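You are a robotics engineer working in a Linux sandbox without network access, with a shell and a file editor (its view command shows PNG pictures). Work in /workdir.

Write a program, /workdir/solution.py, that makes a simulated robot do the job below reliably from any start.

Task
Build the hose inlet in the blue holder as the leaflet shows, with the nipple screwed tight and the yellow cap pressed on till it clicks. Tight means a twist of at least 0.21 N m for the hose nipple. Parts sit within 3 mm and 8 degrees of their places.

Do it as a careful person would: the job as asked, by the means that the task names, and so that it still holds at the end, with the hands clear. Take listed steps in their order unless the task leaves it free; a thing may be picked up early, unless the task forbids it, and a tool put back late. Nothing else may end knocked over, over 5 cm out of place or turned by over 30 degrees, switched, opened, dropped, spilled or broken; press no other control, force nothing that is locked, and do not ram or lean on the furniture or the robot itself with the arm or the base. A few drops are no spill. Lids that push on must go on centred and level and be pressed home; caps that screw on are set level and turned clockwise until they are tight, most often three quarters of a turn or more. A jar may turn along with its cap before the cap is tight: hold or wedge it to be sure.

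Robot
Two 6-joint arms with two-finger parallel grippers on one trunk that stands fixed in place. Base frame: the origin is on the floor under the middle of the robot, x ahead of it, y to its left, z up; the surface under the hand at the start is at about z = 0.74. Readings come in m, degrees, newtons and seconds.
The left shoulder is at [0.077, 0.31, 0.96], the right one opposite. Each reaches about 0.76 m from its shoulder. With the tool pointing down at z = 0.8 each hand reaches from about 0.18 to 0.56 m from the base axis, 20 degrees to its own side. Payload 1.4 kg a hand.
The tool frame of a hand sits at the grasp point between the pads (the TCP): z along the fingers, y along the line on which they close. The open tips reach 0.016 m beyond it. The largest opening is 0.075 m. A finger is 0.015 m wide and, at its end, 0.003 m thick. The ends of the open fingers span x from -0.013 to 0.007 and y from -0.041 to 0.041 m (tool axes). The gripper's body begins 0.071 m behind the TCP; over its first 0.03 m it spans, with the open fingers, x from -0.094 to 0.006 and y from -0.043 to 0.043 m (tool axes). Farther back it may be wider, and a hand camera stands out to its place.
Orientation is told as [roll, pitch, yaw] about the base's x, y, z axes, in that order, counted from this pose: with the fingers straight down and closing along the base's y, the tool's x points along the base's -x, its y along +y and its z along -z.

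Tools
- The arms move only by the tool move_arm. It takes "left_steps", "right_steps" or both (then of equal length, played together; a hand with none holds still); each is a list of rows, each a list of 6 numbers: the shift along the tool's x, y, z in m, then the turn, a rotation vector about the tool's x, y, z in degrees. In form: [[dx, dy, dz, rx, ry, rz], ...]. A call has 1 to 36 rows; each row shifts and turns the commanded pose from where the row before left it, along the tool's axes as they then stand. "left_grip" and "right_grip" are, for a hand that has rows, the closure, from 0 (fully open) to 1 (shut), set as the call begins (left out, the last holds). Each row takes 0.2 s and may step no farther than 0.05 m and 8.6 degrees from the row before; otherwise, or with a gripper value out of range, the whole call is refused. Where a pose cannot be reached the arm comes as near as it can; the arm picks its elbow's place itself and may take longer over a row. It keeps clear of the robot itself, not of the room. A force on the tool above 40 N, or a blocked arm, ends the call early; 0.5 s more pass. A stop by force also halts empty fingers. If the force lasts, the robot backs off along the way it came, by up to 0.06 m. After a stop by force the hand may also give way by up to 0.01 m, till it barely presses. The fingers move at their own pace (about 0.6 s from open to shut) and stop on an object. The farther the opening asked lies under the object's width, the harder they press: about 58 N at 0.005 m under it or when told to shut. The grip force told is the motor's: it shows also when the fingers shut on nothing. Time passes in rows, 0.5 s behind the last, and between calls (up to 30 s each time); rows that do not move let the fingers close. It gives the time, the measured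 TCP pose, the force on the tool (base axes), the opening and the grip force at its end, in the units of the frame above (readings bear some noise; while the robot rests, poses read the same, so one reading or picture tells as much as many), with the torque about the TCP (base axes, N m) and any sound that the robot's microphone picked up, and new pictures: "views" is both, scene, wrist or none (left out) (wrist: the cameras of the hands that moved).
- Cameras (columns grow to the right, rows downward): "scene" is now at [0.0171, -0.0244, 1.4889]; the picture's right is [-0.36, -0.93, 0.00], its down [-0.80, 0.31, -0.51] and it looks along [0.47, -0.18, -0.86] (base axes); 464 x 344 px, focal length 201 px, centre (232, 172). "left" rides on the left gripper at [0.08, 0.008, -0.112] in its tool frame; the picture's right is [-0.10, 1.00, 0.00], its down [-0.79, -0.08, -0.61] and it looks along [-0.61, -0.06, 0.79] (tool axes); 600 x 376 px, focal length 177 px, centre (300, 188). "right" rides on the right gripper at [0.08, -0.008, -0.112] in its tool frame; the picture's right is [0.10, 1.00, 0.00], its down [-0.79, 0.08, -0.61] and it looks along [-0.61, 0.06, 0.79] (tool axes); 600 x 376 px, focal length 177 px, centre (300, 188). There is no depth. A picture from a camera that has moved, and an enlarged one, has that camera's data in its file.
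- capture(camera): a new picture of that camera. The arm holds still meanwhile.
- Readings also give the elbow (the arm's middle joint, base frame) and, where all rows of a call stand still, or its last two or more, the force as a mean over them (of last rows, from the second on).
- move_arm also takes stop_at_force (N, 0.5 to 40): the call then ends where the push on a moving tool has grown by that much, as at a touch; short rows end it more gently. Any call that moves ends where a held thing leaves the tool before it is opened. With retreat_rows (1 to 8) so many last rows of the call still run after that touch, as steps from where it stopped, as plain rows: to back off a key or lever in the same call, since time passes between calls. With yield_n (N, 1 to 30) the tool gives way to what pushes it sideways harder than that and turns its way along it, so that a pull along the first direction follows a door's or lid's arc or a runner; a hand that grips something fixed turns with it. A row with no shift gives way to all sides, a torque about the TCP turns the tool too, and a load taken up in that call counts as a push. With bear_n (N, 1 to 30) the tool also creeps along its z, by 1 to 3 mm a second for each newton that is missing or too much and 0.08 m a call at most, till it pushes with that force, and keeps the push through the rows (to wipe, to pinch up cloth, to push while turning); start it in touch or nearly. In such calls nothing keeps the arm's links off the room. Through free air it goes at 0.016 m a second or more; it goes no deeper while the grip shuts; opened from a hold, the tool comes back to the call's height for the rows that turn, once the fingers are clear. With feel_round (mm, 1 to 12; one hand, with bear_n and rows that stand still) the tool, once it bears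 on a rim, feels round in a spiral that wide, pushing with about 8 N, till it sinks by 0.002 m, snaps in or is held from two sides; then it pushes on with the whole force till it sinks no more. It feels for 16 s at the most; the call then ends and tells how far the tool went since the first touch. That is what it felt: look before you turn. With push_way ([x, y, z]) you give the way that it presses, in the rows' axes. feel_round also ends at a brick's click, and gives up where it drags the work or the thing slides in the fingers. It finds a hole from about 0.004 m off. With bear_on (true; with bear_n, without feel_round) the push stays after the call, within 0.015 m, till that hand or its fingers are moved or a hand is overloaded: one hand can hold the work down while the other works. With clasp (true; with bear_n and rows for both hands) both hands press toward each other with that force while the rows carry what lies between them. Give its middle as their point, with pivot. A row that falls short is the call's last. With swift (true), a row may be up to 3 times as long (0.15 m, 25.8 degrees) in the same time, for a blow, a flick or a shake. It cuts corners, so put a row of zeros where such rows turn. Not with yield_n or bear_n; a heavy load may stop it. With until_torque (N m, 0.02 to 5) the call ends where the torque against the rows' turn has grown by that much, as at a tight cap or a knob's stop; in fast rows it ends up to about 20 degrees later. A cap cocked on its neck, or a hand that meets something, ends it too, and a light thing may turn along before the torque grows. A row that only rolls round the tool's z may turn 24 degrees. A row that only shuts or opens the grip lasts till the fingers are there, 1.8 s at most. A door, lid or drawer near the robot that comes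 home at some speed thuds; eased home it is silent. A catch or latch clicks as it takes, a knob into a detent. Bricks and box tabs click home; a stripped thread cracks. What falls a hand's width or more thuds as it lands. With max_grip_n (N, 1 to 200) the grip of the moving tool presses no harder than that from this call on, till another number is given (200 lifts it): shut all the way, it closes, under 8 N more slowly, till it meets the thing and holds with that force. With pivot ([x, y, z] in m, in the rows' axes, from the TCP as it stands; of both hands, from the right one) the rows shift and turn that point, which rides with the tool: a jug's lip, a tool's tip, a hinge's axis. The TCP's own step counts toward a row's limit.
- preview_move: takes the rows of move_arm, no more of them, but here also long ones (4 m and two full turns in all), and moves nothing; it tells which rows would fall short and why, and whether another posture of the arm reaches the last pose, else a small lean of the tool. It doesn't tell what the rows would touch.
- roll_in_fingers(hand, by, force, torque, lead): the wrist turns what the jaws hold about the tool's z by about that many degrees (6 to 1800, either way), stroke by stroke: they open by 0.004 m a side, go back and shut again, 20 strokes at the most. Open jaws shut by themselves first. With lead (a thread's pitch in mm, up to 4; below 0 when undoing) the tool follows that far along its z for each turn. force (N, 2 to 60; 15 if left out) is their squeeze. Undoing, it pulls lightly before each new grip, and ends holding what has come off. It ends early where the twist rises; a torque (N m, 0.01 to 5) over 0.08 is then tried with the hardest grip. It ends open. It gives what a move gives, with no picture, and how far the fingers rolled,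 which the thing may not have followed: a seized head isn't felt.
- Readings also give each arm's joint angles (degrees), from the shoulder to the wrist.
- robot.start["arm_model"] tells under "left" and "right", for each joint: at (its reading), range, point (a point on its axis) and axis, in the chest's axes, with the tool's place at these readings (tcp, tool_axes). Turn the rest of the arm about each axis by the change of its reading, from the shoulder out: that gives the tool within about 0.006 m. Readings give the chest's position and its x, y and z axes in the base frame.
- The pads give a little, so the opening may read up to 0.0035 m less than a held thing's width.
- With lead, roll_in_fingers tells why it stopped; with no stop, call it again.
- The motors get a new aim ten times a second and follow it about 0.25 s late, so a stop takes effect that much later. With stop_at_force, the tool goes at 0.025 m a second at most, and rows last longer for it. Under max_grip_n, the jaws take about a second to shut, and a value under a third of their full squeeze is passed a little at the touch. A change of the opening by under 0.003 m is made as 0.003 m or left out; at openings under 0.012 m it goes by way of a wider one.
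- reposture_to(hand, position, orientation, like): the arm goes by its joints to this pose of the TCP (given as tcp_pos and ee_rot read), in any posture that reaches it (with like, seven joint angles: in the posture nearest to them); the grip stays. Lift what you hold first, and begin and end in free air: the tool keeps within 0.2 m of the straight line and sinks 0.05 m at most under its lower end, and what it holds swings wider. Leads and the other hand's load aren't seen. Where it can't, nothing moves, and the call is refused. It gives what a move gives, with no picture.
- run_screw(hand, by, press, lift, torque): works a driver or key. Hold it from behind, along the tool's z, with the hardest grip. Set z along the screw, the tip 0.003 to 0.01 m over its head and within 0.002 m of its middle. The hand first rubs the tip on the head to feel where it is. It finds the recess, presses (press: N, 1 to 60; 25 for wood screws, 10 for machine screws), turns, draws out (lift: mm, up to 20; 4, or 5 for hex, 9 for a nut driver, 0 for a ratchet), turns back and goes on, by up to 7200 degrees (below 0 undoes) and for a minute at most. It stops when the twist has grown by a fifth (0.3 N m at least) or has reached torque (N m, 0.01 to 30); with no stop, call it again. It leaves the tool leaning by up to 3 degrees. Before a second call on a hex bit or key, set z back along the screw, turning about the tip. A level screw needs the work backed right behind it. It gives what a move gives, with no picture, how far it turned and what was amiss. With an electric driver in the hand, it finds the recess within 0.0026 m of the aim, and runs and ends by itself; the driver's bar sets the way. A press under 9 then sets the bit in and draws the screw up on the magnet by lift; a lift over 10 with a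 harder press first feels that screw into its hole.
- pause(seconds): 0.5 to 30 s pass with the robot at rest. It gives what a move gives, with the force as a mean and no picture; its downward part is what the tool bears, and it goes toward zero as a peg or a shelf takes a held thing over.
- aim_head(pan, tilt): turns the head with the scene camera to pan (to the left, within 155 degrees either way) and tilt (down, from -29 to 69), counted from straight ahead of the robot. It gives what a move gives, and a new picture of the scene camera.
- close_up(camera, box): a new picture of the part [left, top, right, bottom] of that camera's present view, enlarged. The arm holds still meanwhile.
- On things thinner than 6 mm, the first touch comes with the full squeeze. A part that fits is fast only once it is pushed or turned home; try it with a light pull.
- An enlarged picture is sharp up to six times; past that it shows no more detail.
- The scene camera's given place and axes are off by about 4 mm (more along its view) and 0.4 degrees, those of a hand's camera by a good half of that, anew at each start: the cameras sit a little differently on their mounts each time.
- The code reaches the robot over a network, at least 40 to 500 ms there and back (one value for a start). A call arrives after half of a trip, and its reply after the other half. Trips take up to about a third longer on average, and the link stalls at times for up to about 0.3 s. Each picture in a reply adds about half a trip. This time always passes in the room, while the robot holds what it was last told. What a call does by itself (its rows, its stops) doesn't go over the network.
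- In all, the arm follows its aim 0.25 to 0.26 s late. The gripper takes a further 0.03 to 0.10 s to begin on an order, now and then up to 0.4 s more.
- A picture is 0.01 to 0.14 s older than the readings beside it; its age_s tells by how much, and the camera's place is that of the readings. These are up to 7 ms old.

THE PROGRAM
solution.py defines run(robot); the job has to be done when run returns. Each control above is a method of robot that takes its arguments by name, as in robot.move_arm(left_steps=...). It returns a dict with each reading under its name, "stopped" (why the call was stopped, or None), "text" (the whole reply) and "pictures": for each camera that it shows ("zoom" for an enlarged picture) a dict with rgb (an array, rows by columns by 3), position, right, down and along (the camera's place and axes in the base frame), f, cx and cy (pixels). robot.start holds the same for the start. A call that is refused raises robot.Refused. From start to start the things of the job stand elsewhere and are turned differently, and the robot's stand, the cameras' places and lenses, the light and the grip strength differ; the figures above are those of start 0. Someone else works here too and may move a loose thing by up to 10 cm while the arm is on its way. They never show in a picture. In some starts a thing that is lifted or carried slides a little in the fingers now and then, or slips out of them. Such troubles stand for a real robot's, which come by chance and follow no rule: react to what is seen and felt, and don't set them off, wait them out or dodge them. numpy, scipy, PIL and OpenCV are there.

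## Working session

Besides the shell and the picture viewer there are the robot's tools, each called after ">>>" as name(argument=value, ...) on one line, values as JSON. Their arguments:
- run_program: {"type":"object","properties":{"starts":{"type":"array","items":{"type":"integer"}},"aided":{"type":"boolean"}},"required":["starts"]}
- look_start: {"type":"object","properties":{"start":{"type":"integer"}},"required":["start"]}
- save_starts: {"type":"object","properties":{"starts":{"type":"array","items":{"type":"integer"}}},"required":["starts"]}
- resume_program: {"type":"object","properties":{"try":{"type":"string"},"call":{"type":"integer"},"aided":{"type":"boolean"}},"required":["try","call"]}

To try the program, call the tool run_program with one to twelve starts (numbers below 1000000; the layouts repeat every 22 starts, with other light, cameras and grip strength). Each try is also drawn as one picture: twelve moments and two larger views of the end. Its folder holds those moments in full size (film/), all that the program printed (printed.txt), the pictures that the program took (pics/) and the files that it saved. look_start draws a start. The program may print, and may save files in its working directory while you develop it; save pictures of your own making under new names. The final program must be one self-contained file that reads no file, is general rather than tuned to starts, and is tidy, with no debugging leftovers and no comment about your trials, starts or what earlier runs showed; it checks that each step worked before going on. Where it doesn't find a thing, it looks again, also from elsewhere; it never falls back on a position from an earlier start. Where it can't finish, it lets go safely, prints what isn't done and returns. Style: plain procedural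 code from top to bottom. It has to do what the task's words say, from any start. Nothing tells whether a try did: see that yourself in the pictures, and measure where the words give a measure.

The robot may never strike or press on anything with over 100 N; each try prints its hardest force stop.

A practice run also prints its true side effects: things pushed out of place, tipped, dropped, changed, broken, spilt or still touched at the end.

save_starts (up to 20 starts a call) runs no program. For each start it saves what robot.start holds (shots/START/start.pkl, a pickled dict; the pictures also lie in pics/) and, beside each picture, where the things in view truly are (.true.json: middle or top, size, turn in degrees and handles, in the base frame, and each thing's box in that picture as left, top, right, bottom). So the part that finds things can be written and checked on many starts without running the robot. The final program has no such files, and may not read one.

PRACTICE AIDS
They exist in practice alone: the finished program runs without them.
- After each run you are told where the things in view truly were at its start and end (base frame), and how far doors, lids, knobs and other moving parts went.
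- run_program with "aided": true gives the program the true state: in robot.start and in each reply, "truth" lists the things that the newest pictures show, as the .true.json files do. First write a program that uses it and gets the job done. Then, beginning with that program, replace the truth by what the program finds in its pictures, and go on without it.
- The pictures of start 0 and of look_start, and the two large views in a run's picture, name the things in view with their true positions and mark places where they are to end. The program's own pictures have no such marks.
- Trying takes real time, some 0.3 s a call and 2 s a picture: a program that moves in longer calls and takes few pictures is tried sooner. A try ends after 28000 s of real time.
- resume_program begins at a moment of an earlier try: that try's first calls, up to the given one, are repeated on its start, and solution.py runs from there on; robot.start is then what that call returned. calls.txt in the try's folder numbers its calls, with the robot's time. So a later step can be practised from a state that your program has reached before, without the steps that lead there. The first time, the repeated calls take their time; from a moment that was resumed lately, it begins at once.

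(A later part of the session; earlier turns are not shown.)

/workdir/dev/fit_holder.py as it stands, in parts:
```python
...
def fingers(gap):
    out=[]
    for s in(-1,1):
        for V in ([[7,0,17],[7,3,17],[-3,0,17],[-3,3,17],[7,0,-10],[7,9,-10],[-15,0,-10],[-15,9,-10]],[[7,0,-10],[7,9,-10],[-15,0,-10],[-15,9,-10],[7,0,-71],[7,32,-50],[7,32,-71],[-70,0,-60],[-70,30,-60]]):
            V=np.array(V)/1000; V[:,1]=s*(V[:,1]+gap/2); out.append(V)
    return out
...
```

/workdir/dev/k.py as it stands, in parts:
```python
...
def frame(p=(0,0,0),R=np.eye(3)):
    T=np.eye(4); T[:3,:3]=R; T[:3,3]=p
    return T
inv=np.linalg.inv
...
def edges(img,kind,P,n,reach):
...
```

```bash
mkdir -p /workdir/src; cd /workdir; cat > src/10_geometry.py <<'E'
"""Builds the hose inlet: elbow, strainer, gasket, nipple and cap, in the leaflet's order.

The bolted-down holder serves as a calibration target for both arms and all cameras. Parts are
located by fitting their outlines to enlarged pictures. Poses are 4 x 4 matrices in metres;
angles are in degrees, and the dimensions of the parts in millimetres.
"""
import cv2
import numpy as np
from numpy.linalg import inv, norm

TABLE = 0.74
X, Y, Z = np.eye(3)
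S = {}


class Trouble(Exception):
    """A step that cannot be carried out."""


# ---------------------------------------------------------------- poses

def shift(x=0.0, y=0.0, z=0.0):
    pose = np.eye(4)
    pose[:3, 3] = x, y, z
    return pose


def turn(axis, degrees):
    """Rotation about a unit axis; an array of angles gives an array of poses."""
    angle = np.radians(degrees)[..., None, None]
    cross = np.cross(np.eye(3), axis)
    pose = np.zeros(angle.shape[:-2] + (4, 4))
    pose[..., :3, :3] = np.eye(3) + np.sin(angle) * cross + (1 - np.cos(angle)) * cross @ cross
    pose[..., 3, 3] = 1
    return pose


def carry(pose, points):
    return np.asarray(points, float) @ np.swapaxes(pose[..., :3, :3], -1, -2) + (
        pose[:3, 3] if pose.ndim == 2 else pose[..., None, :3, 3])


def nudged(pose, change):
    """The pose shifted by change[:3] and turned about its own origin by change[3:] (radians)."""
    moved = shift(*(pose[:3, 3] + change[:3]))
    moved[:3, :3] = cv2.Rodrigues(np.asarray(change[3:], float))[0] @ pose[:3, :3]
    return moved


def offset(pose, origin):
    """The change that nudges origin to pose."""
    rotation = Rotation.from_matrix(pose[:3, :3] @ origin[:3, :3].T)
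    return np.r_[pose[:3, 3] - origin[:3, 3], rotation.as_rotvec()]


def spread(millimetres, degrees):
    return np.r_[np.ones(3) * millimetres / 1000, np.radians(np.ones(3) * degrees)]


def heading(vector):
    return np.degrees(np.arctan2(vector[..., 1], vector[..., 0]))


def angle_between(a, b):
    return np.degrees(np.arccos(np.clip(a @ b / norm(a) / norm(b), -1, 1)))


def wrapped(degrees, period=360):
    return (degrees + period / 2) % period - period / 2


DOWN = turn(Y, 180)


def hand_pose(position, yaw, tilt=0.0):
    """Fingers down, then tilted so that they point away from the hand's camera."""
    return shift(*position) @ turn(Z, yaw) @ turn(Y, -tilt) @ DOWN


E
sed -i 's/^from numpy.linalg import inv, norm/from numpy.linalg import inv, norm\nfrom scipy.spatial.transform import Rotation/' src/10_geometry.py
cat > src/20_kinematics.py <<'E'
# ---------------------------------------------------------------- arm geometry

SIDE = {'left': 1.0, 'right': -1.0}
LOWEST = np.array([-110.0, -25.0, 24.0, -80.0, 8.0, -118.0])
HIGHEST = np.array([110.0, 105.0, 160.0, 88.0, 172.0, 118.0])
UPPER_ARM, FOREARM, FOREARM_BEND, WRIST = 0.264, 0.2523, 13.75, 0.0738
WRIST_TO_TCP = np.array([0.044, 0.0, 0.1664])


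def shoulder(hand):
    return np.array([0.06, 0.3 * SIDE[hand], 0.96])


def tool_pose(hand, q):
    s = SIDE[hand]
    q = np.moveaxis(q, -1, 0)
    return (shift(*shoulder(hand)) @ turn(Z, -s * q[0]) @ shift(0.02) @ turn(Y, q[1])
            @ shift(z=UPPER_ARM) @ turn(Y, q[2] - FOREARM_BEND) @ shift(z=FOREARM)
            @ turn(Y, q[3] + FOREARM_BEND) @ shift(z=WRIST) @ turn(X, s * (90 - q[4]))
            @ turn(Z, -s * q[5]) @ shift(*WRIST_TO_TCP))


def joints_for(hand, pose):
    """Joint angles for one pose or many; a pose out of reach gives the stretched arm."""
    s = SIDE[hand]
    wrist = pose[..., :3, 3] - pose[..., :3, :3] @ WRIST_TO_TCP - shoulder(hand)
    azimuth = heading(wrist)
    local = turn(Z, -azimuth) @ pose
    pitch = np.arctan2(local[..., 0, 2], local[..., 2, 2]) % (2 * np.pi)
    lean = -np.degrees(np.arcsin(np.clip(local[..., 1, 2], -1, 1)))
    roll = heading((turn(X, -lean) @ turn(Y, -np.degrees(pitch)) @ local)[..., :3, 0])
    out = np.hypot(wrist[..., 0], wrist[..., 1]) - 0.02 - WRIST * np.sin(pitch)
    up = wrist[..., 2] - WRIST * np.cos(pitch)
    cosine = (out ** 2 + up ** 2 - UPPER_ARM ** 2 - FOREARM ** 2) / (2 * UPPER_ARM * FOREARM)
    bend = np.arccos(np.clip(cosine, -1, 1))
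    lift = np.arctan2(out, up) - np.arctan2(FOREARM * np.sin(bend), UPPER_ARM + FOREARM * np.cos(bend))
    lift, bend, pitch = np.degrees(lift), np.degrees(bend) + FOREARM_BEND, np.degrees(pitch)
    return np.stack([-s * azimuth, lift, bend, pitch - lift - bend, 90 - s * lean, -s * roll], -1)


def leeway(hand, pose):
    """Degrees left to the nearest joint limit; below zero the pose is out of reach."""
    q = joints_for(hand, pose) - joint_error(hand)
    return np.minimum(q - LOWEST, HIGHEST - q).min(-1)


E
cat > src/30_shapes.py <<'E'
# ---------------------------------------------------------------- shapes
# A solid is convex and given by its corners. A shape is a list of patches:
# (colour, solids whose common outline shows that colour, solids that may hide it).

def turned(*profile, sides=40):
    angles = np.radians(np.arange(sides) * 360 / sides)
    return np.vstack([np.c_[r * np.cos(angles), r * np.sin(angles), np.full(sides, z)]
                      for r, z in profile]) / 1000


def block(x, y, z, bevel=0.0):
    low, high = np.array([x, y, z], float).T
    signs = np.array([[i, j, k] for i in (-1, 1) for j in (-1, 1) for k in (-1, 1)])
    halves = [(high - low) / 2 - bevel * (1 - axis) for axis in np.eye(3)[:3 if bevel else 1]]
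    return np.vstack([(low + high) / 2 + signs * half for half in halves]) / 1000


def holder_shape():
    nest = block((-20.63, 20.63), (-20.63, 20.63), (8, 32.08))
    places = [np.array([x, y, 0]) / 1000 for x in (-46, 46) for y in (-29, 29)]
    heads = [turned((4.6, 8.9), (4.6, 12.3), sides=6) + place for place in places]
    shape = [('grey', [block((-54.91, 54.91), (-37.84, 37.84), (4.76, 8), 1.53)], [nest] + heads),
             ('blue', [nest], []),
             ('light', [block((-22.15, 22.15), (-34.63, -23.37), (8.35, 8.36))], [nest])]
    return shape + [('light', [turned((6.02, 8.89), sides=24) + place], [nest, head])
                    for place, head in zip(places, heads)]


def finger_solids(gap):
    """Both fingers in the tool's frame, from sections (z, x back, x front, y inner, y outer)."""
    sections = [(14.7, -4.1, 5.9, 0.0, 2.78), (10.7, -10.0, 5.9, 0.05, 3.57),
                (-11.55, -28.6, 5.75, 0.66, 7.61), (-26.3, -42.0, 6.1, 1.76, 13.32),
                (-51.3, -61.2, 6.0, 2.06, 23.95), (-71.0, -90.0, 6.0, 2.5, 27.0)]
    solids = []
    for side in (-1, 1):
        rings = [np.array([[x, side * (y + 500 * gap), z] for x, y in (
            (front, inner), (front, outer), (back, inner), (back, inner + 1.5))]) / 1000
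            for z, back, front, inner, outer in sections]
        solids += [np.vstack(pair) for pair in zip(rings, rings[1:])]
    return solids


GRIPPER_BODY = block((-94, 8), (-55, 55), (-110, -64))
HOLDER = holder_shape()


E
cat > src/40_vision.py <<'E'
# ---------------------------------------------------------------- fitting outlines to pictures

def pixels(view, points):
    """Pixel places of points given in the camera's frame."""
    return np.array([view['cx'], view['cy']]) + view['f'] * points[..., :2] / np.maximum(points[..., 2:], 1e-3)


def project(view, points):
    return pixels(view, carry(inv(view['eye']), points))


def on_plane(view, uv, height):
    flat = (np.asarray(uv, float) - [view['cx'], view['cy']]) / view['f']
    rays = np.concatenate([flat, np.ones_like(flat[..., :1])], -1) @ view['eye'][:3, :3].T
    origin = view['eye'][:3, 3]
    return origin + rays * (height - origin[2]) / np.minimum(rays[..., 2:], -1e-3)


def tone(colour, rgb):
    """How much the pixels look like that colour rather than like its surroundings."""
    r, g, b = np.moveaxis(np.log(rgb + np.float32(10)), -1, 0)
    if colour == 'yellow':
        return np.clip(r - b, -0.3, 0.7)
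    if colour == 'blue':
        return 1.5 * np.clip(b - (r + g) / 2, 0.15, 0.8)
    if colour == 'red':
        return np.clip(r - g, 0.0, 0.8)
    if colour == 'grey':
        return -1.5 * np.clip(g - r, 0.0, 0.5)
    if colour == 'black':
        return -np.clip(g - r, 0.1, 0.5) - 0.5 * g
    return (r + g + b) * {'light': 0.23, 'dark': -0.23}[colour]


def hull(uv):
    corners = cv2.convexHull(uv.astype(np.float32), returnPoints=False).ravel()
    sides = np.roll(uv[corners], -1, 0) - uv[corners]
    lengths = np.maximum(norm(sides, axis=1), 1e-9)
    return corners, lengths, np.c_[sides[:, 1], -sides[:, 0]] / lengths[:, None]


def bounds(uv):
    """The half planes that enclose the points, as rows (normal, distance)."""
    corners, lengths, normals = hull(uv)
    return np.c_[normals, -(uv[corners] * normals).sum(1)][lengths > 0.05]


def beyond(planes, uv):
    return (uv @ planes[:, :2].T + planes[:, 2]).max(1) if len(planes) else np.full(len(uv), np.inf)


def outline(view, shape, pose, covers):
    """For each patch, points along its visible outline: (colour, points, pixels, normals)."""
    size = np.array(view['rgb'].shape[1::-1])
    to_eye = inv(view['eye']) @ pose
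    covers = [bounds(project(view, solid)) for solid in covers]
    for colour, solids, fronts in shape:
        flats = [pixels(view, carry(to_eye, solid)) for solid in solids]
        own = [bounds(uv) for uv in flats]
        hiding = covers + [bounds(pixels(view, carry(to_eye, solid))) for solid in fronts]
        for solid, uv, planes in zip(solids, flats, own):
            corners, lengths, normals = hull(uv)
            ends = np.cumsum(lengths)
            along = np.arange(1.0, min(ends[-1], 4000), np.clip(ends[-1] / 80, 2, 4))
            side = np.searchsorted(ends, along)
            back = ((ends[side] - along) / lengths[side])[:, None]
            points = solid[corners[side]] * back + solid[np.roll(corners, -1)[side]] * (1 - back)
            places, normals = pixels(view, carry(to_eye, points)), normals[side]
            keep = ((places > 3) & (places < size - 3)).all(1)
            for other in own:
                if other is not planes:
                    keep &= beyond(other, places + 1.5 * normals) > 1
            for other in hiding:
                keep &= beyond(other, places) > 3
            if keep.any():
                yield colour, points[keep], places[keep], normals[keep]


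def find_edges(image, colour, places, normals, reach):
    """Along each normal: where the colour ends, to a fraction of a pixel, and how clearly."""
    steps = np.arange(-reach - 4, reach + 5, dtype=float)
    profile = 0
    for aside in (-1.3, 0, 1.3):
        line = places + aside * normals[:, ::-1] * [-1, 1] - 0.5
        line = (line[:, None] + steps[:, None] * normals[:, None]).astype(np.float32)
        profile = profile + cv2.remap(image, line, None, cv2.INTER_LINEAR, borderMode=cv2.BORDER_REPLICATE) / 3
    level = tone(colour, profile)
    drop = (level[:, 2:-6] + level[:, 3:-5] - level[:, 5:-3] - level[:, 6:-2]) / 2
    best = np.argmax(drop * (1 - 0.4 * (steps[4:-4] / reach) ** 2), 1)
    rows = np.arange(len(places))
    window = profile[rows[:, None], best[:, None] + np.arange(1, 8)]
    contrast = window[:, -2:].mean(1) - window[:, :2].mean(1)
    slope = np.maximum(np.einsum('ijk,ik->ij', np.diff(window, axis=1), contrast), 0) ** 2 + 1e-9
    distance = steps[4:-4][best] + slope @ np.arange(-2.5, 3) / slope.sum(1)
    return distance, np.clip((drop[rows, best] - 0.08) / 0.15, 0, 1)


def fit(view, shape, guess, doubt, covers=(), reaches=(12, 8, 5, 3, 3)):
    """Fits the shape's pose to the picture's edges. doubt is the guess's standard deviation.

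    Returns the pose, the share of the outline that lies on edges, and the information matrix.
    """
    image = view['rgb'].astype(np.float32)
    to_eye = inv(view['eye'])
    prior = np.diag(doubt ** -2.0)
    pose = guess
    for reach in reaches:
        found = [(points, places, normals, *find_edges(image, colour, places, normals, reach))
                 for colour, points, places, normals in outline(view, shape, pose, covers)]
        if sum(len(patch[0]) for patch in found) < 12:
            return guess, 0.0, prior
        points, places, normals, distance, clear = map(np.concatenate, zip(*found))
        edge = (places * normals).sum(1) + distance
        for scale in (reach / 2, reach / 3, reach / 5):
            placed = carry(pose, points)
            seen = carry(to_eye, placed)
            miss = edge - (pixels(view, seen) * normals).sum(1)
            slope = np.c_[normals, -(normals * seen[:, :2]).sum(1) / seen[:, 2]]
            slope = slope * view['f'] / seen[:, 2:] @ to_eye[:3, :3]
            slope = np.c_[slope, np.cross(placed - pose[:3, 3], slope)]
            weight = clear / (1 + (miss / scale) ** 2) ** 2 / (2 * scale) ** 2
            information = slope.T @ (slope * weight[:, None])
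            pull = slope.T @ (weight * miss) - prior @ offset(pose, guess)
            pose = nudged(pose, np.linalg.solve(information + prior, pull))
    return pose, float(np.mean(clear * (abs(miss) < 1.5))), information


def paint(size, flats):
    picture = np.zeros(size, np.uint8)
    for uv in flats:
        corners = cv2.convexHull(np.clip(uv - 0.5, -3000, 3000).astype(np.float32))
        cv2.fillConvexPoly(picture, np.round(corners * 8).astype(np.int32), 1, shift=3)
    return picture


def match(view, colour, solids, poses, radius, covers=()):
    """Slides the silhouette of each pose over the picture, by up to radius, keeping its height.

    Returns (score, pose) pairs, best first; 1 means all of that colour inside and none around.
    """
    middle = np.vstack(solids).mean(0)
    centre = carry(poses[0], middle)
    per_metre = view['f'] / carry(inv(view['eye']), centre)[2]
    scale = min(1.0, 45 / (per_metre * norm(np.ptp(np.vstack(solids), axis=0))))
    low, high = {'yellow': (0.1, 0.45), 'blue': (0.45, 0.8), 'red': (0.25, 0.5), 'grey': (-0.55, -0.3)}[colour]
    mask = np.clip((tone(colour, view['rgb']) - low) / (high - low), 0, 1)
    hidden = paint(mask.shape, [project(view, solid) for solid in covers])
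    mask = cv2.resize(np.where(hidden, np.float32(0.4), mask), None, fx=scale, fy=scale, interpolation=cv2.INTER_AREA)
    slide = int(radius * per_metre * scale) + 1
    half = 50
    results = []
    for pose in poses:
        centre = carry(pose, middle)
        anchor = project(view, centre) * scale
        inside = paint((2 * half, 2 * half), [project(view, carry(pose, solid)) * scale - anchor + half
                                              for solid in solids])
        around = cv2.dilate(inside, np.ones((7, 7), np.uint8)) - cv2.dilate(inside, np.ones((2, 2), np.uint8))
        kernel = (inside / max(inside.sum(), 1) - around / max(around.sum(), 1)).astype(np.float32)
        window = cv2.warpAffine(mask, np.c_[np.eye(2), half + slide - anchor], (2 * (half + slide),) * 2)
        _, score, _, place = cv2.minMaxLoc(cv2.matchTemplate(window, kernel, cv2.TM_CCORR))
        target = on_plane(view, (anchor + place - slide) / scale, centre[2])
        results.append((score, shift(*(target - centre)) @ pose))
    return sorted(results, key=lambda result: -result[0])


E
cat > src/50_calibration.py <<'E'
# ---------------------------------------------------------------- calibration
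# One Kalman filter holds the holder's place, the error of each camera's mount and, for each
# joint, a fixed error and a small one (play) that changes when the joint moves.

SLOT = {'holder': slice(0, 3), 'scene': slice(3, 9),
        'left mount': slice(9, 15), 'left fixed': slice(15, 21), 'left play': slice(21, 27),
        'right mount': slice(27, 33), 'right fixed': slice(33, 39), 'right play': slice(39, 45)}
PLAY = np.array([0.13, 0.1, 0.12, 0.18, 0.18, 0.18])


def start_calibration(start):
    arm = np.r_[spread(2.3, 0.25), 1.5, 1.0, 1.0, 2.5, 2.0, 2.0, PLAY]
    S['state'] = np.zeros(45)
    S['covariance'] = np.diag(np.r_[1.0, 1.0, 90.0, spread(5, 0.6), arm, arm] ** 2)
    S['read'], S['joints'], S['gap'], S['mount'], S['aim'], S['lag'] = {}, {}, {}, {}, {}, {}
    note(start)
    for hand in SIDE:
        S['mount'][hand] = inv(S['read'][hand]) @ told_eye(start['pictures'][hand])
        S['aim'][hand] = S['read'][hand]
        S['lag'][hand] = np.outer([-1, 1], [0.15, 0.3, 0.25, 0.1, 0.1, 0.1])


def note(reply):
    """Keeps the readings of a reply."""
    for hand in SIDE:
        q = np.delete(reply[hand + '_joint angles'], 2)
        kept = np.ones(45)
        kept[SLOT[hand + ' play']] = np.exp(-np.maximum(abs(q - S['joints'].get(hand, q)) - 0.1, 0) / 8)
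        S['state'] *= kept
        S['covariance'] *= np.outer(kept, kept)
        play = SLOT[hand + ' play']
        S['covariance'][play, play] += np.diag(PLAY ** 2 * (1 - kept[play] ** 2))
        roll, pitch, yaw = reply[hand + '_ee_rot']
        S['read'][hand] = shift(*reply[hand + '_tcp_pos']) @ turn(Z, yaw) @ turn(Y, pitch) @ turn(X, roll) @ DOWN
        S['joints'][hand] = q
        S['gap'][hand] = reply[hand + '_finger_gap']
    return reply


def told_eye(picture):
    eye = shift(*picture['position'])
    eye[:3, :3] = Rotation.from_matrix(np.array([picture[k] for k in ('right', 'down', 'along')]).T).as_matrix()
    return eye


def joint_error(hand, state=None):
    state = S['state'] if state is None else state
    return state[SLOT[hand + ' fixed']] + state[SLOT[hand + ' play']]


def true_tool(hand, state=None):
    q = S['joints'][hand]
    return tool_pose(hand, q + joint_error(hand, state)) @ inv(tool_pose(hand, q)) @ S['read'][hand]


def true_mount(hand, state=None):
    return nudged(S['mount'][hand], (S['state'] if state is None else state)[SLOT[hand + ' mount']])


def true_eye(camera, state=None):
    if camera == 'scene':
        return nudged(S['head'], (S['state'] if state is None else state)[SLOT['scene']])
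    return true_tool(camera, state) @ true_mount(camera, state)


def holder_pose(state=None):
    x, y, yaw = (S['state'] if state is None else state)[SLOT['holder']]
    return shift(x, y, TABLE) @ turn(Z, yaw)


def learn(mismatch, information, floor):
    """Updates the filter so that mismatch(state), a measured pose against its model, vanishes."""
    noise = inv(information + 1e-3 * np.eye(6)) + np.diag(floor ** 2)
    before, covariance = S['state'], S['covariance']
    state = before
    for _ in range(2):
        miss = mismatch(state)
        slope = np.array([mismatch(state + 1e-5 * axis) - miss for axis in np.eye(45)]).T / 1e-5
        gain = covariance @ slope.T @ inv(slope @ covariance @ slope.T + noise)
        state = before - gain @ (miss + slope @ (before - state))
    keep = np.eye(45) - gain @ slope
    S['state'], S['covariance'] = state, keep @ covariance @ keep.T + gain @ noise @ gain.T


# ---------------------------------------------------------------- looking

def look(camera, point, width):
    """An enlarged picture that shows about width metres around the point."""
    lens = dict(S['lens'][camera], eye=true_eye(camera))
    size = np.array(lens['rgb'].shape[1::-1])
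    depth = max(carry(inv(lens['eye']), point)[2], 0.03)
    box = size * np.clip(lens['f'] * width / depth / size[1], 1 / 6, 1)
    corner = np.clip(project(lens, point) - box / 2, 0, size - box)
    reply = S['robot'].close_up(camera=camera, box=[int(round(v)) for v in np.r_[corner, corner + box]])
    view = dict(reply['pictures']['zoom'], camera=camera)
    if camera != 'scene':
        S['read'][camera] = told_eye(view) @ inv(S['mount'][camera])
    view['eye'] = true_eye(camera)
    return view


def hand_solids(hand):
    """What of the hand, and in it, may hide things from a camera."""
    solids = finger_solids(S['gap'][hand]) + [GRIPPER_BODY]
    if S['held'].get(hand):
        name, pose = S['held'][hand]
        solids += [carry(pose, solid) for solid in SOLIDS[name]]
    return [carry(true_tool(hand), solid) for solid in solids]


def thing_solids(but=None):
    return [carry(pose, solid) for name, pose in S['things'].items() if name != but for solid in SOLIDS[name]]


def sight_holder(camera, view=None, rough=False):
    """Corrects the calibration by a picture of the holder; tells whether it was seen."""
    guess = holder_pose()
    view = view or look(camera, carry(guess, [0, 0, 0.015]), 0.17 if rough else 0.125)
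    covers = [] if camera == 'scene' else hand_solids(camera)
    covers += [carry(guess @ pose, solid) for name, pose in S['built'].items() for solid in SOLIDS[name]]
    if rough:
        guess = match(view, 'blue', HOLDER[1][1], [guess], 0.05, covers)[0][1]
    reaches = (24, 16, 10, 6, 4, 3) if rough else (12, 8, 5, 3, 3)
    pose, quality, information = fit(view, HOLDER, guess, spread(10, 5), covers, reaches)
    trace('holder', view, HOLDER, pose, covers, quality, offset(pose, holder_pose()))
    if quality < 0.6:
        return False
    seen = inv(view['eye']) @ pose
    learn(lambda state: offset(true_eye(camera, state) @ seen, holder_pose(state)), information, spread(0.1, 0.06))
    view['eye'] = true_eye(camera)
    return True


def sight_fingers(hand):
    """Finds where the hand's camera sits by the outline of the open fingers."""
    view = look(hand, carry(true_tool(hand), [0, 0, -0.008]), 0.1)
    view['eye'] = true_mount(hand)
    shape = [('black', finger_solids(S['gap'][hand]), [block((-95, 20), (-90, 90), (-120, -50))])]
    pose, quality, information = fit(view, shape, np.eye(4), spread(3, 0.3), (), (24, 16, 10, 6, 4, 3))
    trace('fingers', view, shape, pose, (), quality, offset(pose, np.eye(4)))
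    if quality < 0.7:
        return False
    seen = inv(view['eye']) @ pose
    learn(lambda state: offset(true_mount(hand, state) @ seen, np.eye(4)), information, spread(0.15, 0.15))
    return True


E
cat > src/60_motion.py <<'E'
# ---------------------------------------------------------------- moving

STILL = [0.0] * 6


def rows_through(poses):
    """The rows of move_arm that lead from each pose to the next."""
    steps = [inv(a) @ b for a, b in zip(poses, poses[1:])]
    return [np.r_[step[:3, 3], np.degrees(offset(step, np.eye(4))[3:])].tolist() for step in steps]


def straight(start, end, pace=0.03):
    change = offset(end, start)
    count = int(max(norm(change[:3]) / pace, np.degrees(norm(change[3:])) / 7)) + 1
    return [nudged(start, change * (k + 1) / count) for k in range(count)]


def by_joints(hand, start, end, pace=0.04):
    a, b = joints_for(hand, start), joints_for(hand, end)
    for count in range(1, 200):
        poses = tool_pose(hand, np.linspace(a, b, count + 1))
        steps = inv(poses[:-1]) @ poses[1:]
        cosines = (np.trace(steps[:, :3, :3], axis1=1, axis2=2) - 1) / 2
        if norm(steps[:, :3, 3], axis=1).max() < pace and cosines.min() > np.cos(np.radians(7.5)):
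            return list(poses[1:])
    raise Trouble('no path between two postures')


def play(hand, poses, **options):
    """Commands the poses (as the motors count them) in turn."""
    while poses:
        batch, poses = poses[:36], poses[36:]
        rows = rows_through([S['aim'][hand]] + batch)
        reply = note(S['robot'].move_arm(**{hand + '_steps': rows}, **options))
        S['aim'][hand] = batch[-1]
        if reply['stopped'] or 'out of reach' in reply['text']:
            S['aim'][hand] = S['read'][hand]
            break
    return reply


def as_read(hand, pose):
    """What the motors read when the tool truly has this pose."""
    return tool_pose(hand, joints_for(hand, pose) - joint_error(hand))


def settle(hand, goal, within=0.0005, tries=6):
    """Works the tool onto the goal against the joints' friction; tells how far off it is left."""
    lag = S['lag'][hand]
    for _ in range(tries):
        miss = offset(goal, true_tool(hand))
        if norm(miss[:3]) < within and norm(miss[3:]) < np.radians(0.6):
            break
        before = joints_for(hand, S['read'][hand])
        wanted = joints_for(hand, goal) - joints_for(hand, true_tool(hand))
        ahead = joints_for(hand, S['aim'][hand]) - before
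        rising = (wanted > 0).astype(int)
        lead = lag[rising, range(6)]
        lead = np.where(rising, np.maximum(lead, ahead), np.minimum(lead, ahead))
        aim = before + np.where(abs(wanted) > 0.025, wanted + lead, ahead)
        play(hand, straight(S['aim'][hand], tool_pose(hand, aim)))
        after = joints_for(hand, S['read'][hand])
        moved = (after - before) * np.sign(wanted) > 0.05
        lag[rising, range(6)] += 0.5 * moved * (np.clip(aim - after, -1.5, 1.5) - lag[rising, range(6)])
    return norm(offset(goal, true_tool(hand))[:3])


def set_gap(hand, gap, **options):
    return play(hand, [S['aim'][hand]], **{hand + '_grip': float(np.clip(1 - gap / 0.075, 0, 1))}, **options)


def park_pose(hand):
    return hand_pose((0.2, 0.55 * SIDE[hand], 0.97), 45 * SIDE[hand])


E
cat > dev/tools.py <<'E'


# ---- development only
import pickle, sys, time
np.set_printoptions(precision=3, suppress=True, linewidth=200)
MMDEG = np.array([1e3, 1e3, 1e3, 57.3, 57.3, 57.3])
DEV = dict(log=[], n=0, save=True)
def trace(what, view, shape, pose, covers, quality, change=None):
    DEV['n'] += 1
    print(f"  [{DEV['n']}] c{len(DEV['log'])} {what} {view['camera']} q={quality:.2f}", '' if change is None else (change*MMDEG).round(1))
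    if not DEV['save']: return
    img = view['rgb'].copy()
    for _, _, places, _ in outline(view, shape, pose, covers):
        for u, v in places: img[int(v), int(u)] = (255, 0, 255)
    cv2.putText(img, f"{DEV['n']} {what} {quality:.2f}", (4, 16), 0, 0.55, (255, 255, 0), 1)
    cv2.imwrite(f"fit_{DEV['n']:03d}.jpg", img[..., ::-1], [cv2.IMWRITE_JPEG_QUALITY, 92])
    DEV.setdefault('fits', []).append(dict(n=DEV['n'], what=what, view=dict(view), pose=pose, covers=list(covers), q=quality, call=len(DEV['log']),
        tool=None if view['camera']=='scene' else true_tool(view['camera']), holder=holder_pose()))
class Log:
    def __init__(s, robot):
        s.r = robot; s.start = robot.start; s.Refused = robot.Refused
    def __getattr__(s, n):
        f = getattr(s.r, n)
        def g(**k):
            r = f(**k)
            DEV['log'].append((n, k, {a: b for a, b in r.items() if a != 'pictures'}))
            odd = [l for l in r['text'].split('\n') if not l.startswith(('t:', 'left_', 'right_', 'chest', 'head pan')) and 'times; it has' not in l and 'joints allow' not in l]
            if odd or r['stopped']: print(f"  c{len(DEV['log'])} {n}", r['stopped'], odd)
            return r
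        return g
def dev_run(robot, main):
    t = time.process_time()
    try: main(Log(robot))
    finally:
        print('cpu', round(time.process_time() - t, 1))
        pickle.dump(dict(log=DEV['log'], fits=DEV.get('fits'), extra=DEV.get('extra'), S={k: v for k, v in S.items() if k != 'robot'}), open('log.pkl', 'wb'))
E
cat > dev/exp1.py <<'E'
SOLIDS={}
def main(robot):
    S.update(robot=robot,held={},things={},built={},lens=dict(robot.start['pictures']))
    start_calibration(robot.start)
    for h in SIDE: play(h,by_joints(h,S['aim'][h],park_pose(h)))
    r=note(robot.aim_head(pan=-3,tilt=58)); pic=r['pictures']['scene']; S['lens']['scene']=pic; S['head']=told_eye(pic)
    T={t['name']:t for t in r['truth']}
    view=dict(pic,eye=S['head']); v,u=np.nonzero(tone('blue',pic['rgb'])>0.7); P=on_plane(view,np.c_[u,v]+.5,0.76)
    H=np.median(P[(P[:,0]>0.3)&(P[:,0]<0.58)&(abs(P[:,1])<0.4)],0); S['state'][:3]=H[0],H[1],-90
    sight_holder('scene',rough=True)
    for n,t in T.items():
        if n!='leaflet' and 'board' not in n: DEV.setdefault('extra',[]).append((n,t,look('scene',np.array(t['centre']),0.1),None))
    for h in ('right','left'):
        H=holder_pose()[:3,3]+[0,0,0.02]; az=heading(H-shoulder(h))
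        for k,(yaw,tilt,back,out) in enumerate([(0,15,0.1,0.06),(75,20,0.08,0.04),(30,35,0.07,0),(-75,20,0.08,0.04),(-20,0,0.08,0.09)]):
            for more in range(0,40,5):
                G=hand_pose(H,az+yaw*(1-more/60),tilt+more)@shift(out,0,-back)
                if leeway(h,G)>4: break
            play(h,by_joints(h,S['aim'][h],as_read(h,G)))
            if k==0: sight_fingers(h)
            sight_holder(h,rough=k<2)
        for n,t in T.items():
            P=np.array(t['centre']); 
            if n=='leaflet' or 'board' in n or (P[1]>H[1])!=(h=='left'): continue
            az=heading(P-shoulder(h))
            for yaw,tilt,back,out in [(0,0,0.04,0.05),(50,15,0.04,0),(0,40,0.04,0),(-50,15,0.04,0)]:
                for more in range(0,40,5):
                    G=hand_pose(P+[0,0,0.012],az+yaw*(1-more/60),tilt+more)@shift(out,0,-back)
                    if leeway(h,G)>4: break
                else: continue
                if G[0,3]>0.6 or tilt+more>42: continue
                up=lambda T: shift(z=0.03)@T
                play(h,straight(S['aim'][h],up(S['aim'][h]))+by_joints(h,up(S['aim'][h]),as_read(h,G)) if yaw==0 and tilt==0 else by_joints(h,S['aim'][h],as_read(h,G)))
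                e=[]
                for i in range(4):
                    e.append(norm(offset(G,true_tool(h))[:3])*1000)
                    settle(h,G,0.0003,1)
                print(n,np.round(e,1),round(norm(offset(G,true_tool(h))[:3])*1000,1))
                DEV['extra'].append((n,t,look(h,P,0.05 if t['size'][0]<0.025 else 0.08),hand_solids(h)))
        print(S['lag'][h])
        play(h,straight(S['aim'][h],shift(z=0.03)@S['aim'][h])); play(h,by_joints(h,S['aim'][h],park_pose(h)))
    for k,s in SLOT.items(): print(k,S['state'][s]*(MMDEG if 'mount' in k or k=='scene' else 1),np.sqrt(np.diag(S['covariance']))[s]*(MMDEG if 'mount' in k or k=='scene' else 1))
def run(robot): dev_run(robot,main)
E
cat src/*.py dev/tools.py dev/exp1.py > solution.py
```

```text
(no output)
```

>>> run_program(starts=[0,2,4,9], aided=true)

```text
start 0: the program ran to its end; ended at 156 s after 148 calls; force stops 0; side effects: none; picture: runs/009_start0/film.png
truly, at the start (base frame, m): inlet elbow middle [0.29, -0.135, 0.761], turned 155.0 degrees; mesh strainer middle [0.514, -0.152, 0.747], turned 26.0 degrees; fibre gasket middle [0.456, 0.179, 0.761], turned -129.0 degrees; hose nipple middle [0.426, -0.035, 0.753], turned 34.0 degrees; dust cap middle [0.523, 0.05, 0.75], turned -175.0 degrees; inlet parts board middle [0.456, 0.179, 0.751], turned -129.0 degrees
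truly, at the end (base frame, m): inlet elbow middle [0.29, -0.135, 0.761], turned 155.0 degrees; mesh strainer middle [0.514, -0.152, 0.747], turned 26.0 degrees; hose nipple middle [0.426, -0.035, 0.753], turned 34.0 degrees; dust cap middle [0.523, 0.05, 0.75], turned -175.0 degrees
  [1] c4 holder scene q=0.87 [ 1.6  0.2 -0.9 -0.3  0.   0.3]
  [2] c11 fingers right q=0.95 [ 4.1  0.3 -0.9 -0.  -0.1 -0. ]
  [3] c12 holder right q=0.96 [-6.1  0.3 -4.6 -0.   3.  -0.6]
  [4] c14 holder right q=0.87 [ 0.6 -0.   1.1  0.7  0.1 -0. ]
  [5] c16 holder right q=0.80 [-1.3  2.6 -0.   0.2  0.1  0.4]
  [6] c18 holder right q=0.95 [-0.7  0.8  1.5 -0.1  0.1  0.2]
  [7] c20 holder right q=0.96 [ 0.2 -0.9 -0.4 -0.1  0.1 -0.2]
inlet elbow [1.4 1.  0.7 0.4] 0.2
inlet elbow [0.9 1.1 1.4 1. ] 2.7
inlet elbow [0.8 0.8 1.5 1.2] 1.3
mesh strainer [0.9 1.1 1.1 1.4] 1.4
mesh strainer [3.2 0.7 2.3 1.7] 2.4
mesh strainer [2.7 0.4 0.9 1.3] 1.2
mesh strainer [2.7 0.5 1.1 0.2] 0.2
[[-0.019 -0.485 -0.122  0.012 -0.243 -0.014]
 [ 0.144  0.284  0.122 -0.077 -0.046  0.131]]
  [8] c65 fingers left q=0.99 [-0.7  0.9  1.5  0.2  0.2 -0.1]
  [9] c66 holder left q=0.97 [-7.5  3.4 -1.6  0.5  1.   0. ]
  [10] c68 holder left q=0.87 [-1.8 -2.   2.  -0.2 -0.1 -0.3]
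  [11] c70 holder left q=0.86 [ 1.3  1.8  0.4 -0.1  0.1  0.5]
  [12] c72 holder left q=0.75 [-0.1 -1.3 -0.8  0.1  0.  -0.2]
  [13] c74 holder left q=0.94 [-1.2 -0.8  0.  -0.1 -0.1 -0.3]
fibre gasket [2.6 1.5 2.5 1.4] 1.9
fibre gasket [1.4 1.1 1.2 0.8] 0.5
fibre gasket [0.6 1.4 0.8 1.7] 1.7
fibre gasket [1.2 0.7 2.2 2.2] 1.9
hose nipple [2.9 0.5 1.2 1.6] 2.8
hose nipple [3.4 1.2 1.4 1.1] 0.4
hose nipple [3.  1.5 0.4 1.1] 1.2
hose nipple [1.9 0.6 1.2 1.6] 1.1
dust cap [3.1 1.3 2.1 1.8] 3.5
dust cap [3.7 2.1 0.8 4.5] 1.8
dust cap [1.7 2.8 1.2 2. ] 1.3
dust cap [3.  1.  1.1 0.8] 1.0
[[ 0.084 -0.197 -0.13  -0.011 -0.145 -0.032]
 [ 0.065  0.547 -0.195  0.213 -0.084  0.061]]
holder [  0.509  -0.048 -89.593] [0.001 0.001 0.239]
scene [ 4.061  2.584 -0.953  0.416 -0.259  0.217] [3.139 3.879 2.984 0.263 0.252 0.284]
left mount [ 0.978 -0.949 -1.291 -0.091 -0.152  0.122] [0.25  0.475 0.272 0.121 0.106 0.179]
left fixed [-0.33   0.142  0.034 -1.267  0.029 -0.365] [0.158 0.254 0.47  0.27  0.134 0.27 ]
left play [-0. -0. -0.  0.  0.  0.] [0.13 0.1  0.12 0.18 0.18 0.18]
right mount [-4.308 -0.234  0.883  0.02   0.065  0.038] [0.232 0.436 0.254 0.111 0.101 0.176]
right fixed [ 0.768 -0.224  0.493 -2.883  1.568 -0.223] [0.149 0.272 0.479 0.259 0.134 0.283]
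right play [ 0.  0.  0. -0. -0. -0.] [0.13 0.1  0.12 0.18 0.18 0.18]
cpu 2.3

start 2: the program ran to its end; ended at 166 s after 152 calls; force stops 0; side effects: none; picture: runs/009_start2/film.png
truly, at the start (base frame, m): inlet elbow middle [0.512, -0.115, 0.761], turned 78.0 degrees; mesh strainer middle [0.571, -0.092, 0.747], turned 23.0 degrees; fibre gasket middle [0.354, 0.09, 0.761], turned -91.0 degrees; hose nipple middle [0.574, 0.178, 0.753], turned 48.0 degrees; dust cap middle [0.6, -0.017, 0.75], turned -152.0 degrees; inlet parts board middle [0.354, 0.09, 0.751], turned -91.0 degrees
truly, at the end (base frame, m): inlet elbow middle [0.512, -0.115, 0.761], turned 78.0 degrees; mesh strainer middle [0.571, -0.092, 0.747], turned 23.0 degrees; fibre gasket middle [0.354, 0.09, 0.761], turned -91.0 degrees; hose nipple middle [0.574, 0.178, 0.753], turned 48.0 degrees; dust cap middle [0.541, -0.053, 0.75], turned -159.0 degrees
  [1] c4 holder scene q=0.98 [-2.5 -0.2  2.6 -0.3  0.2 -0.2]
  [2] c11 fingers right q=0.97 [ 0.   1.7  1.2  0.1  0.  -0.1]
  [3] c12 holder right q=0.98 [ 1.  -3.  -3.  -0.3  2.  -0.7]
  [4] c14 holder right q=0.96 [-0.3  0.9 -0.  -0.   0.3  0. ]
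  [5] c16 holder right q=0.88 [-0.8  1.3 -0.   0.1 -0.1  0.1]
  [6] c18 holder right q=0.96 [-1.1  0.7  1.  -0.1  0.   0.3]
  [7] c20 holder right q=0.99 [ 0.9 -0.5 -0.1 -0.1  0.  -0.1]
inlet elbow [2.6 1.5 1.4 5.7] 1.6
inlet elbow [5.6 4.9 1.3 2.1] 0.8
inlet elbow [1.9 0.9 3.8 3.1] 1.2
inlet elbow [2.6 1.2 0.9 2. ] 1.1
mesh strainer [2.3 1.7 2.2 1.3] 2.5
mesh strainer [2.1 7.2 3.6 5.7] 5.5
mesh strainer [3.8 1.3 1.9 1.4] 0.9
mesh strainer [2.4 0.9 0.6 2.1] 3.8
dust cap [2.9 3.7 1.3 1. ] 1.0
dust cap [4.  2.9 1.7 1.1] 0.4
dust cap [3.6 0.6 1.6 1.2] 0.8
dust cap [0.9 0.8 1.9 5.4] 3.5
[[ 0.035 -0.225 -0.346  0.087 -0.101 -0.018]
 [ 0.093  0.332 -0.391  0.079  0.095 -0.007]]
  [8] c96 fingers left q=0.87 [-0.5  2.  -2.5 -0.1  0.   0.1]
  [9] c97 holder left q=0.96 [ -7.4 -19.8  11.3  -3.3  -2.6  -1.7]
  [10] c99 holder left q=0.98 [-0.1 -2.1 -0.3 -0.4 -0.  -0.1]
  [11] c101 holder left q=0.88 [ 1.5  1.6  1.7  0.4 -0.4  0.5]
  [12] c103 holder left q=0.93 [-0.9  2.1 -1.5 -0.   0.4 -0.1]
  [13] c105 holder left q=0.89 [-1.2 -0.8  0.1  0.   0.2 -0.3]
fibre gasket [3.4 1.4 1.6 1.1] 0.7
fibre gasket [2.4 0.8 1.3 1.4] 1.2
fibre gasket [1.3 1.1 2.2 2.8] 4.0
fibre gasket [1.5 2.2 1.5 1.4] 2.7
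hose nipple [2.2 0.9 0.9 3.2] 2.7
hose nipple [2.5 7.5 3.1 3. ] 5.0
hose nipple [2.  0.2 0.2 0.2] 0.2
hose nipple [3.  5.8 1.7 2. ] 1.0
[[-0.138 -0.201 -0.603 -0.016 -0.124 -0.286]
 [-0.058  0.549 -0.064  0.246 -0.079 -0.094]]
holder [  0.446   0.013 -88.044] [0.001 0.001 0.248]
scene [-1.084  1.878 -1.918  0.17   0.046  1.976] [3.105 3.415 2.477 0.226 0.248 0.279]
left mount [ 0.422 -1.502  2.717  0.2   -0.029  0.021] [0.236 0.449 0.285 0.108 0.099 0.179]
left fixed [-1.937  0.777 -0.24   3.677  1.399  1.423] [0.192 0.265 0.457 0.245 0.129 0.274]
left play [-0. -0. -0. -0.  0.  0.] [0.13 0.1  0.12 0.18 0.18 0.18]
right mount [-0.08  -1.771 -1.167 -0.106  0.037  0.079] [0.234 0.453 0.26  0.111 0.099 0.179]
right fixed [ 2.295 -0.257  0.556 -2.058  0.857 -0.677] [0.173 0.285 0.49  0.257 0.129 0.291]
right play [ 0. -0.  0. -0. -0.  0.] [0.13 0.1  0.12 0.18 0.18 0.18]
cpu 2.3

start 4: the program ran to its end; ended at 193 s after 155 calls; force stops 0; side effects: none; picture: runs/009_start4/film.png
truly, at the start (base frame, m): inlet elbow middle [0.516, -0.06, 0.761], turned -27.0 degrees; mesh strainer middle [0.591, 0.021, 0.747], turned 20.0 degrees; fibre gasket middle [0.531, 0.283, 0.761], turned -62.0 degrees; hose nipple middle [0.587, 0.089, 0.753], turned 131.0 degrees; dust cap middle [0.529, 0.101, 0.75], turned 164.0 degrees; inlet parts board middle [0.531, 0.283, 0.751], turned -62.0 degrees
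truly, at the end (base frame, m): inlet elbow middle [0.516, -0.06, 0.761], turned -27.0 degrees; mesh strainer middle [0.591, 0.021, 0.747], turned 20.0 degrees; hose nipple middle [0.587, 0.089, 0.753], turned 131.0 degrees; dust cap middle [0.529, 0.101, 0.75], turned 164.0 degrees
  [1] c4 holder scene q=0.96 [-0.3  0.1 -0.9  0.4  0.8  0. ]
  [2] c11 fingers right q=0.96 [ 0.1  0.9 -5.6  0.1 -0.1  0. ]
  [3] c12 holder right q=0.98 [ 0.2 10.   9.7  3.2 -1.2  0.2]
  [4] c14 holder right q=0.91 [ 1.5  0.1 -1.2  0.3 -0.2 -0.1]
  [5] c16 holder right q=0.77 [-1.5  1.9  0.3  0.1 -0.1  0.1]
  [6] c18 holder right q=0.97 [-2.2  1.4  1.3 -0.1  0.2  0.2]
  [7] c20 holder right q=0.97 [ 1.1 -1.5 -0.5 -0.1  0.2 -0.2]
inlet elbow [2.3 4.2 1.7 1.5] 2.2
inlet elbow [4.7 1.1 1.5 4.9] 2.3
inlet elbow [2.9 2.1 1.  1.9] 1.2
inlet elbow [1.7 1.3 1.8 2.9] 0.8
mesh strainer [2.4 1.1 0.8 2.5] 1.8
mesh strainer [2.1 0.7 0.4 3.2] 1.4
mesh strainer [5.  4.7 1.6 2.5] 3.9
mesh strainer [2.9 2.3 0.9 2.1] 7.5
[[-0.086 -0.341 -0.391  0.518 -0.029 -0.091]
 [ 0.032  0.44  -0.778  0.28   0.204 -0.012]]
  [8] c72 fingers left q=0.88 [ 0.5 -3.4 -1.9  0.  -0.2 -0. ]
  [9] c73 holder left q=0.97 [ 8.2 -7.3  7.2 -1.5 -2.  -0.1]
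  [10] c75 holder left q=1.00 [-0.9 -1.9  0.3 -0.   0.1 -0.3]
  [11] c77 holder left q=0.92 [ 1.6  1.6  0.4 -0.1 -0.1  0.5]
  [12] c79 holder left q=0.89 [-0.7  2.1 -1.6 -0.2  0.2 -0.2]
  [13] c81 holder left q=0.94 [-1.1 -0.4  0.1 -0.   0.1 -0.3]
fibre gasket [1.4 0.9 1.2 0.7] 1.1
fibre gasket [3.9 1.7 1.3 1.5] 1.0
fibre gasket [3.1 1.3 0.7 1.4] 2.0
fibre gasket [1.2 1.2 1.2 2.6] 5.4
hose nipple [2.7 1.3 1.7 6.5] 2.6
hose nipple [3.9 3.  2.4 3.9] 3.5
hose nipple [3.9 1.6 2.4 2.9] 0.6
hose nipple [3.5 2.3 2.3 3.8] 0.8
dust cap [2.9 4.2 0.7 1.5] 0.7
dust cap [4.  1.2 3.8 1.1] 2.7
dust cap [2.1 1.7 1.3 2. ] 0.9
dust cap [2.  1.2 1.1 1.2] 1.7
[[-0.077 -0.138 -0.278  0.249 -0.088 -0.028]
 [-0.115  0.44  -0.137  0.023 -0.048  0.035]]
holder [  0.44    0.05  -89.786] [0.001 0.001 0.245]
scene [-5.97  -2.992  0.496 -0.48  -0.212  0.151] [3.101 3.647 2.521 0.246 0.247 0.276]
left mount [-0.963  3.34   1.854  0.01   0.143  0.013] [0.24  0.452 0.283 0.112 0.1   0.179]
left fixed [-0.087  0.005  0.717  1.675  0.382  0.658] [0.152 0.301 0.494 0.249 0.132 0.279]
left play [-0. -0. -0. -0.  0.  0.] [0.13 0.1  0.12 0.18 0.18 0.18]
right mount [-0.313 -1.048  5.521 -0.072  0.093  0.   ] [0.23  0.429 0.255 0.108 0.101 0.175]
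right fixed [ 0.293  0.614 -0.111  2.681  1.572 -0.089] [0.195 0.223 0.403 0.239 0.131 0.291]
right play [ 0. -0.  0. -0. -0. -0.] [0.13 0.1  0.12 0.18 0.18 0.18]
cpu 2.3

start 9: the program ran to its end; ended at 163 s after 155 calls; force stops 0; side effects: none; picture: runs/009_start9/film.png
truly, at the start (base frame, m): inlet elbow middle [0.552, -0.409, 0.761], turned 50.0 degrees; mesh strainer middle [0.538, 0.152, 0.747], turned -3.0 degrees; fibre gasket middle [0.389, 0.064, 0.761], turned -91.0 degrees; hose nipple middle [0.442, 0.108, 0.753], turned -128.0 degrees; dust cap middle [0.481, -0.151, 0.75], turned 121.0 degrees; inlet parts board middle [0.389, 0.064, 0.751], turned -91.0 degrees
truly, at the end (base frame, m): inlet elbow middle [0.552, -0.409, 0.761], turned 50.0 degrees; mesh strainer middle [0.538, 0.152, 0.747], turned -3.0 degrees; fibre gasket middle [0.389, 0.064, 0.761], turned -91.0 degrees; hose nipple middle [0.442, 0.108, 0.753], turned -128.0 degrees; dust cap middle [0.481, -0.151, 0.75], turned 121.0 degrees
  [1] c4 holder scene q=0.95 [-7.5  0.8 12.1 -0.2  0.4  0.3]
  [2] c11 fingers right q=0.96 [ 4.3  2.7 -5.9 -0.  -0.1 -0.1]
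  [3] c12 holder right q=0.98 [  3.1 -23.5  -9.6  -1.5   4.4  -0.9]
  [4] c14 holder right q=0.94 [ 0.8 -0.5 -0.6 -0.6  0.8  0.2]
  [5] c16 holder right q=0.90 [-0.9  2.4 -1.   0.2  0.2  0.4]
  [6] c18 holder right q=0.96 [-0.9  0.5  1.5 -0.   0.   0.2]
  [7] c20 holder right q=0.99 [ 0.2 -1.3 -0.2 -0.   0.2 -0.1]
inlet elbow [1.  0.8 1.8 1.2] 2.2
inlet elbow [3.1 0.8 1.8 1.3] 1.3
inlet elbow [2.2 0.8 1.5 1. ] 1.4
inlet elbow [2.4 0.7 1.9 0.8] 1.1
dust cap [3.5 1.3 1.3 0.8] 0.6
dust cap [2.8 1.1 0.7 1.3] 1.1
dust cap [2.3 0.3 1.4 1.4] 0.8
dust cap [0.8 1.5 0.7 0.7] 1.4
[[-0.11  -0.595  0.263 -0.132 -0.079 -0.132]
 [-0.063  0.009  0.329 -0.031  0.067 -0.077]]
  [8] c72 fingers left q=0.96 [-0.1  2.2  2.4  0.   0.   0. ]
  [9] c73 holder left q=0.97 [-11.  -12.4   2.9  -0.2  -0.3   0.3]
  [10] c75 holder left q=0.92 [-0.5 -1.3  2.6 -0.1 -0.1 -0.2]
  [11] c77 holder left q=0.92 [1.8 0.8 0.5 0.  0.  0.4]
  [12] c79 holder left q=0.92 [-2.   0.9 -2.2  0.2 -0.  -0.2]
  [13] c81 holder left q=0.94 [-0.6 -1.5  0.  -0.3 -0.1 -0.3]
mesh strainer [3.8 0.4 2.9 0.7] 2.2
mesh strainer [3.5 0.8 1.4 0.7] 3.0
mesh strainer [3.1 1.2 1.1 2.5] 1.4
mesh strainer [1.6 1.2 6.3 3.2] 4.8
fibre gasket [3.3 1.2 2.2 2.1] 1.6
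fibre gasket [2.4 1.  0.9 0.4] 0.7
fibre gasket [1.1 1.5 0.6 1.1] 2.1
fibre gasket [2.4 1.7 1.9 1. ] 0.5
hose nipple [3.1 1.4 0.7 1.3] 0.5
hose nipple [2.5 1.9 1.3 1.6] 1.3
hose nipple [2.4 1.  0.9 1.3] 1.6
hose nipple [1.7 0.5 0.7 0.8] 1.4
[[-0.265 -0.384  0.024 -0.206 -0.287 -0.161]
 [-0.17   0.118  0.243  0.11   0.087 -0.096]]
holder [  0.51   -0.036 -88.077] [0.001 0.001 0.229]
scene [ 12.432  -3.372 -13.243  -0.184  -0.314   1.295] [2.836 3.638 2.569 0.237 0.232 0.258]
left mount [ 0.226 -2.039 -2.264  0.03  -0.08   0.005] [0.25  0.472 0.278 0.119 0.105 0.178]
left fixed [-2.193 -0.099  0.952 -0.492 -0.6   -1.752] [0.157 0.255 0.472 0.271 0.131 0.263]
left play [-0. -0. -0. -0.  0.  0.] [0.13 0.1  0.12 0.18 0.18 0.18]
right mount [-4.427 -2.291  5.762  0.129  0.074  0.124] [0.223 0.432 0.245 0.109 0.097 0.179]
right fixed [ 2.098 -0.561  0.794 -4.814  0.914 -0.641] [0.147 0.263 0.46  0.249 0.131 0.277]
right play [ 0.  0. -0. -0.  0. -0.] [0.13 0.1  0.12 0.18 0.18 0.18]
cpu 2.3
```

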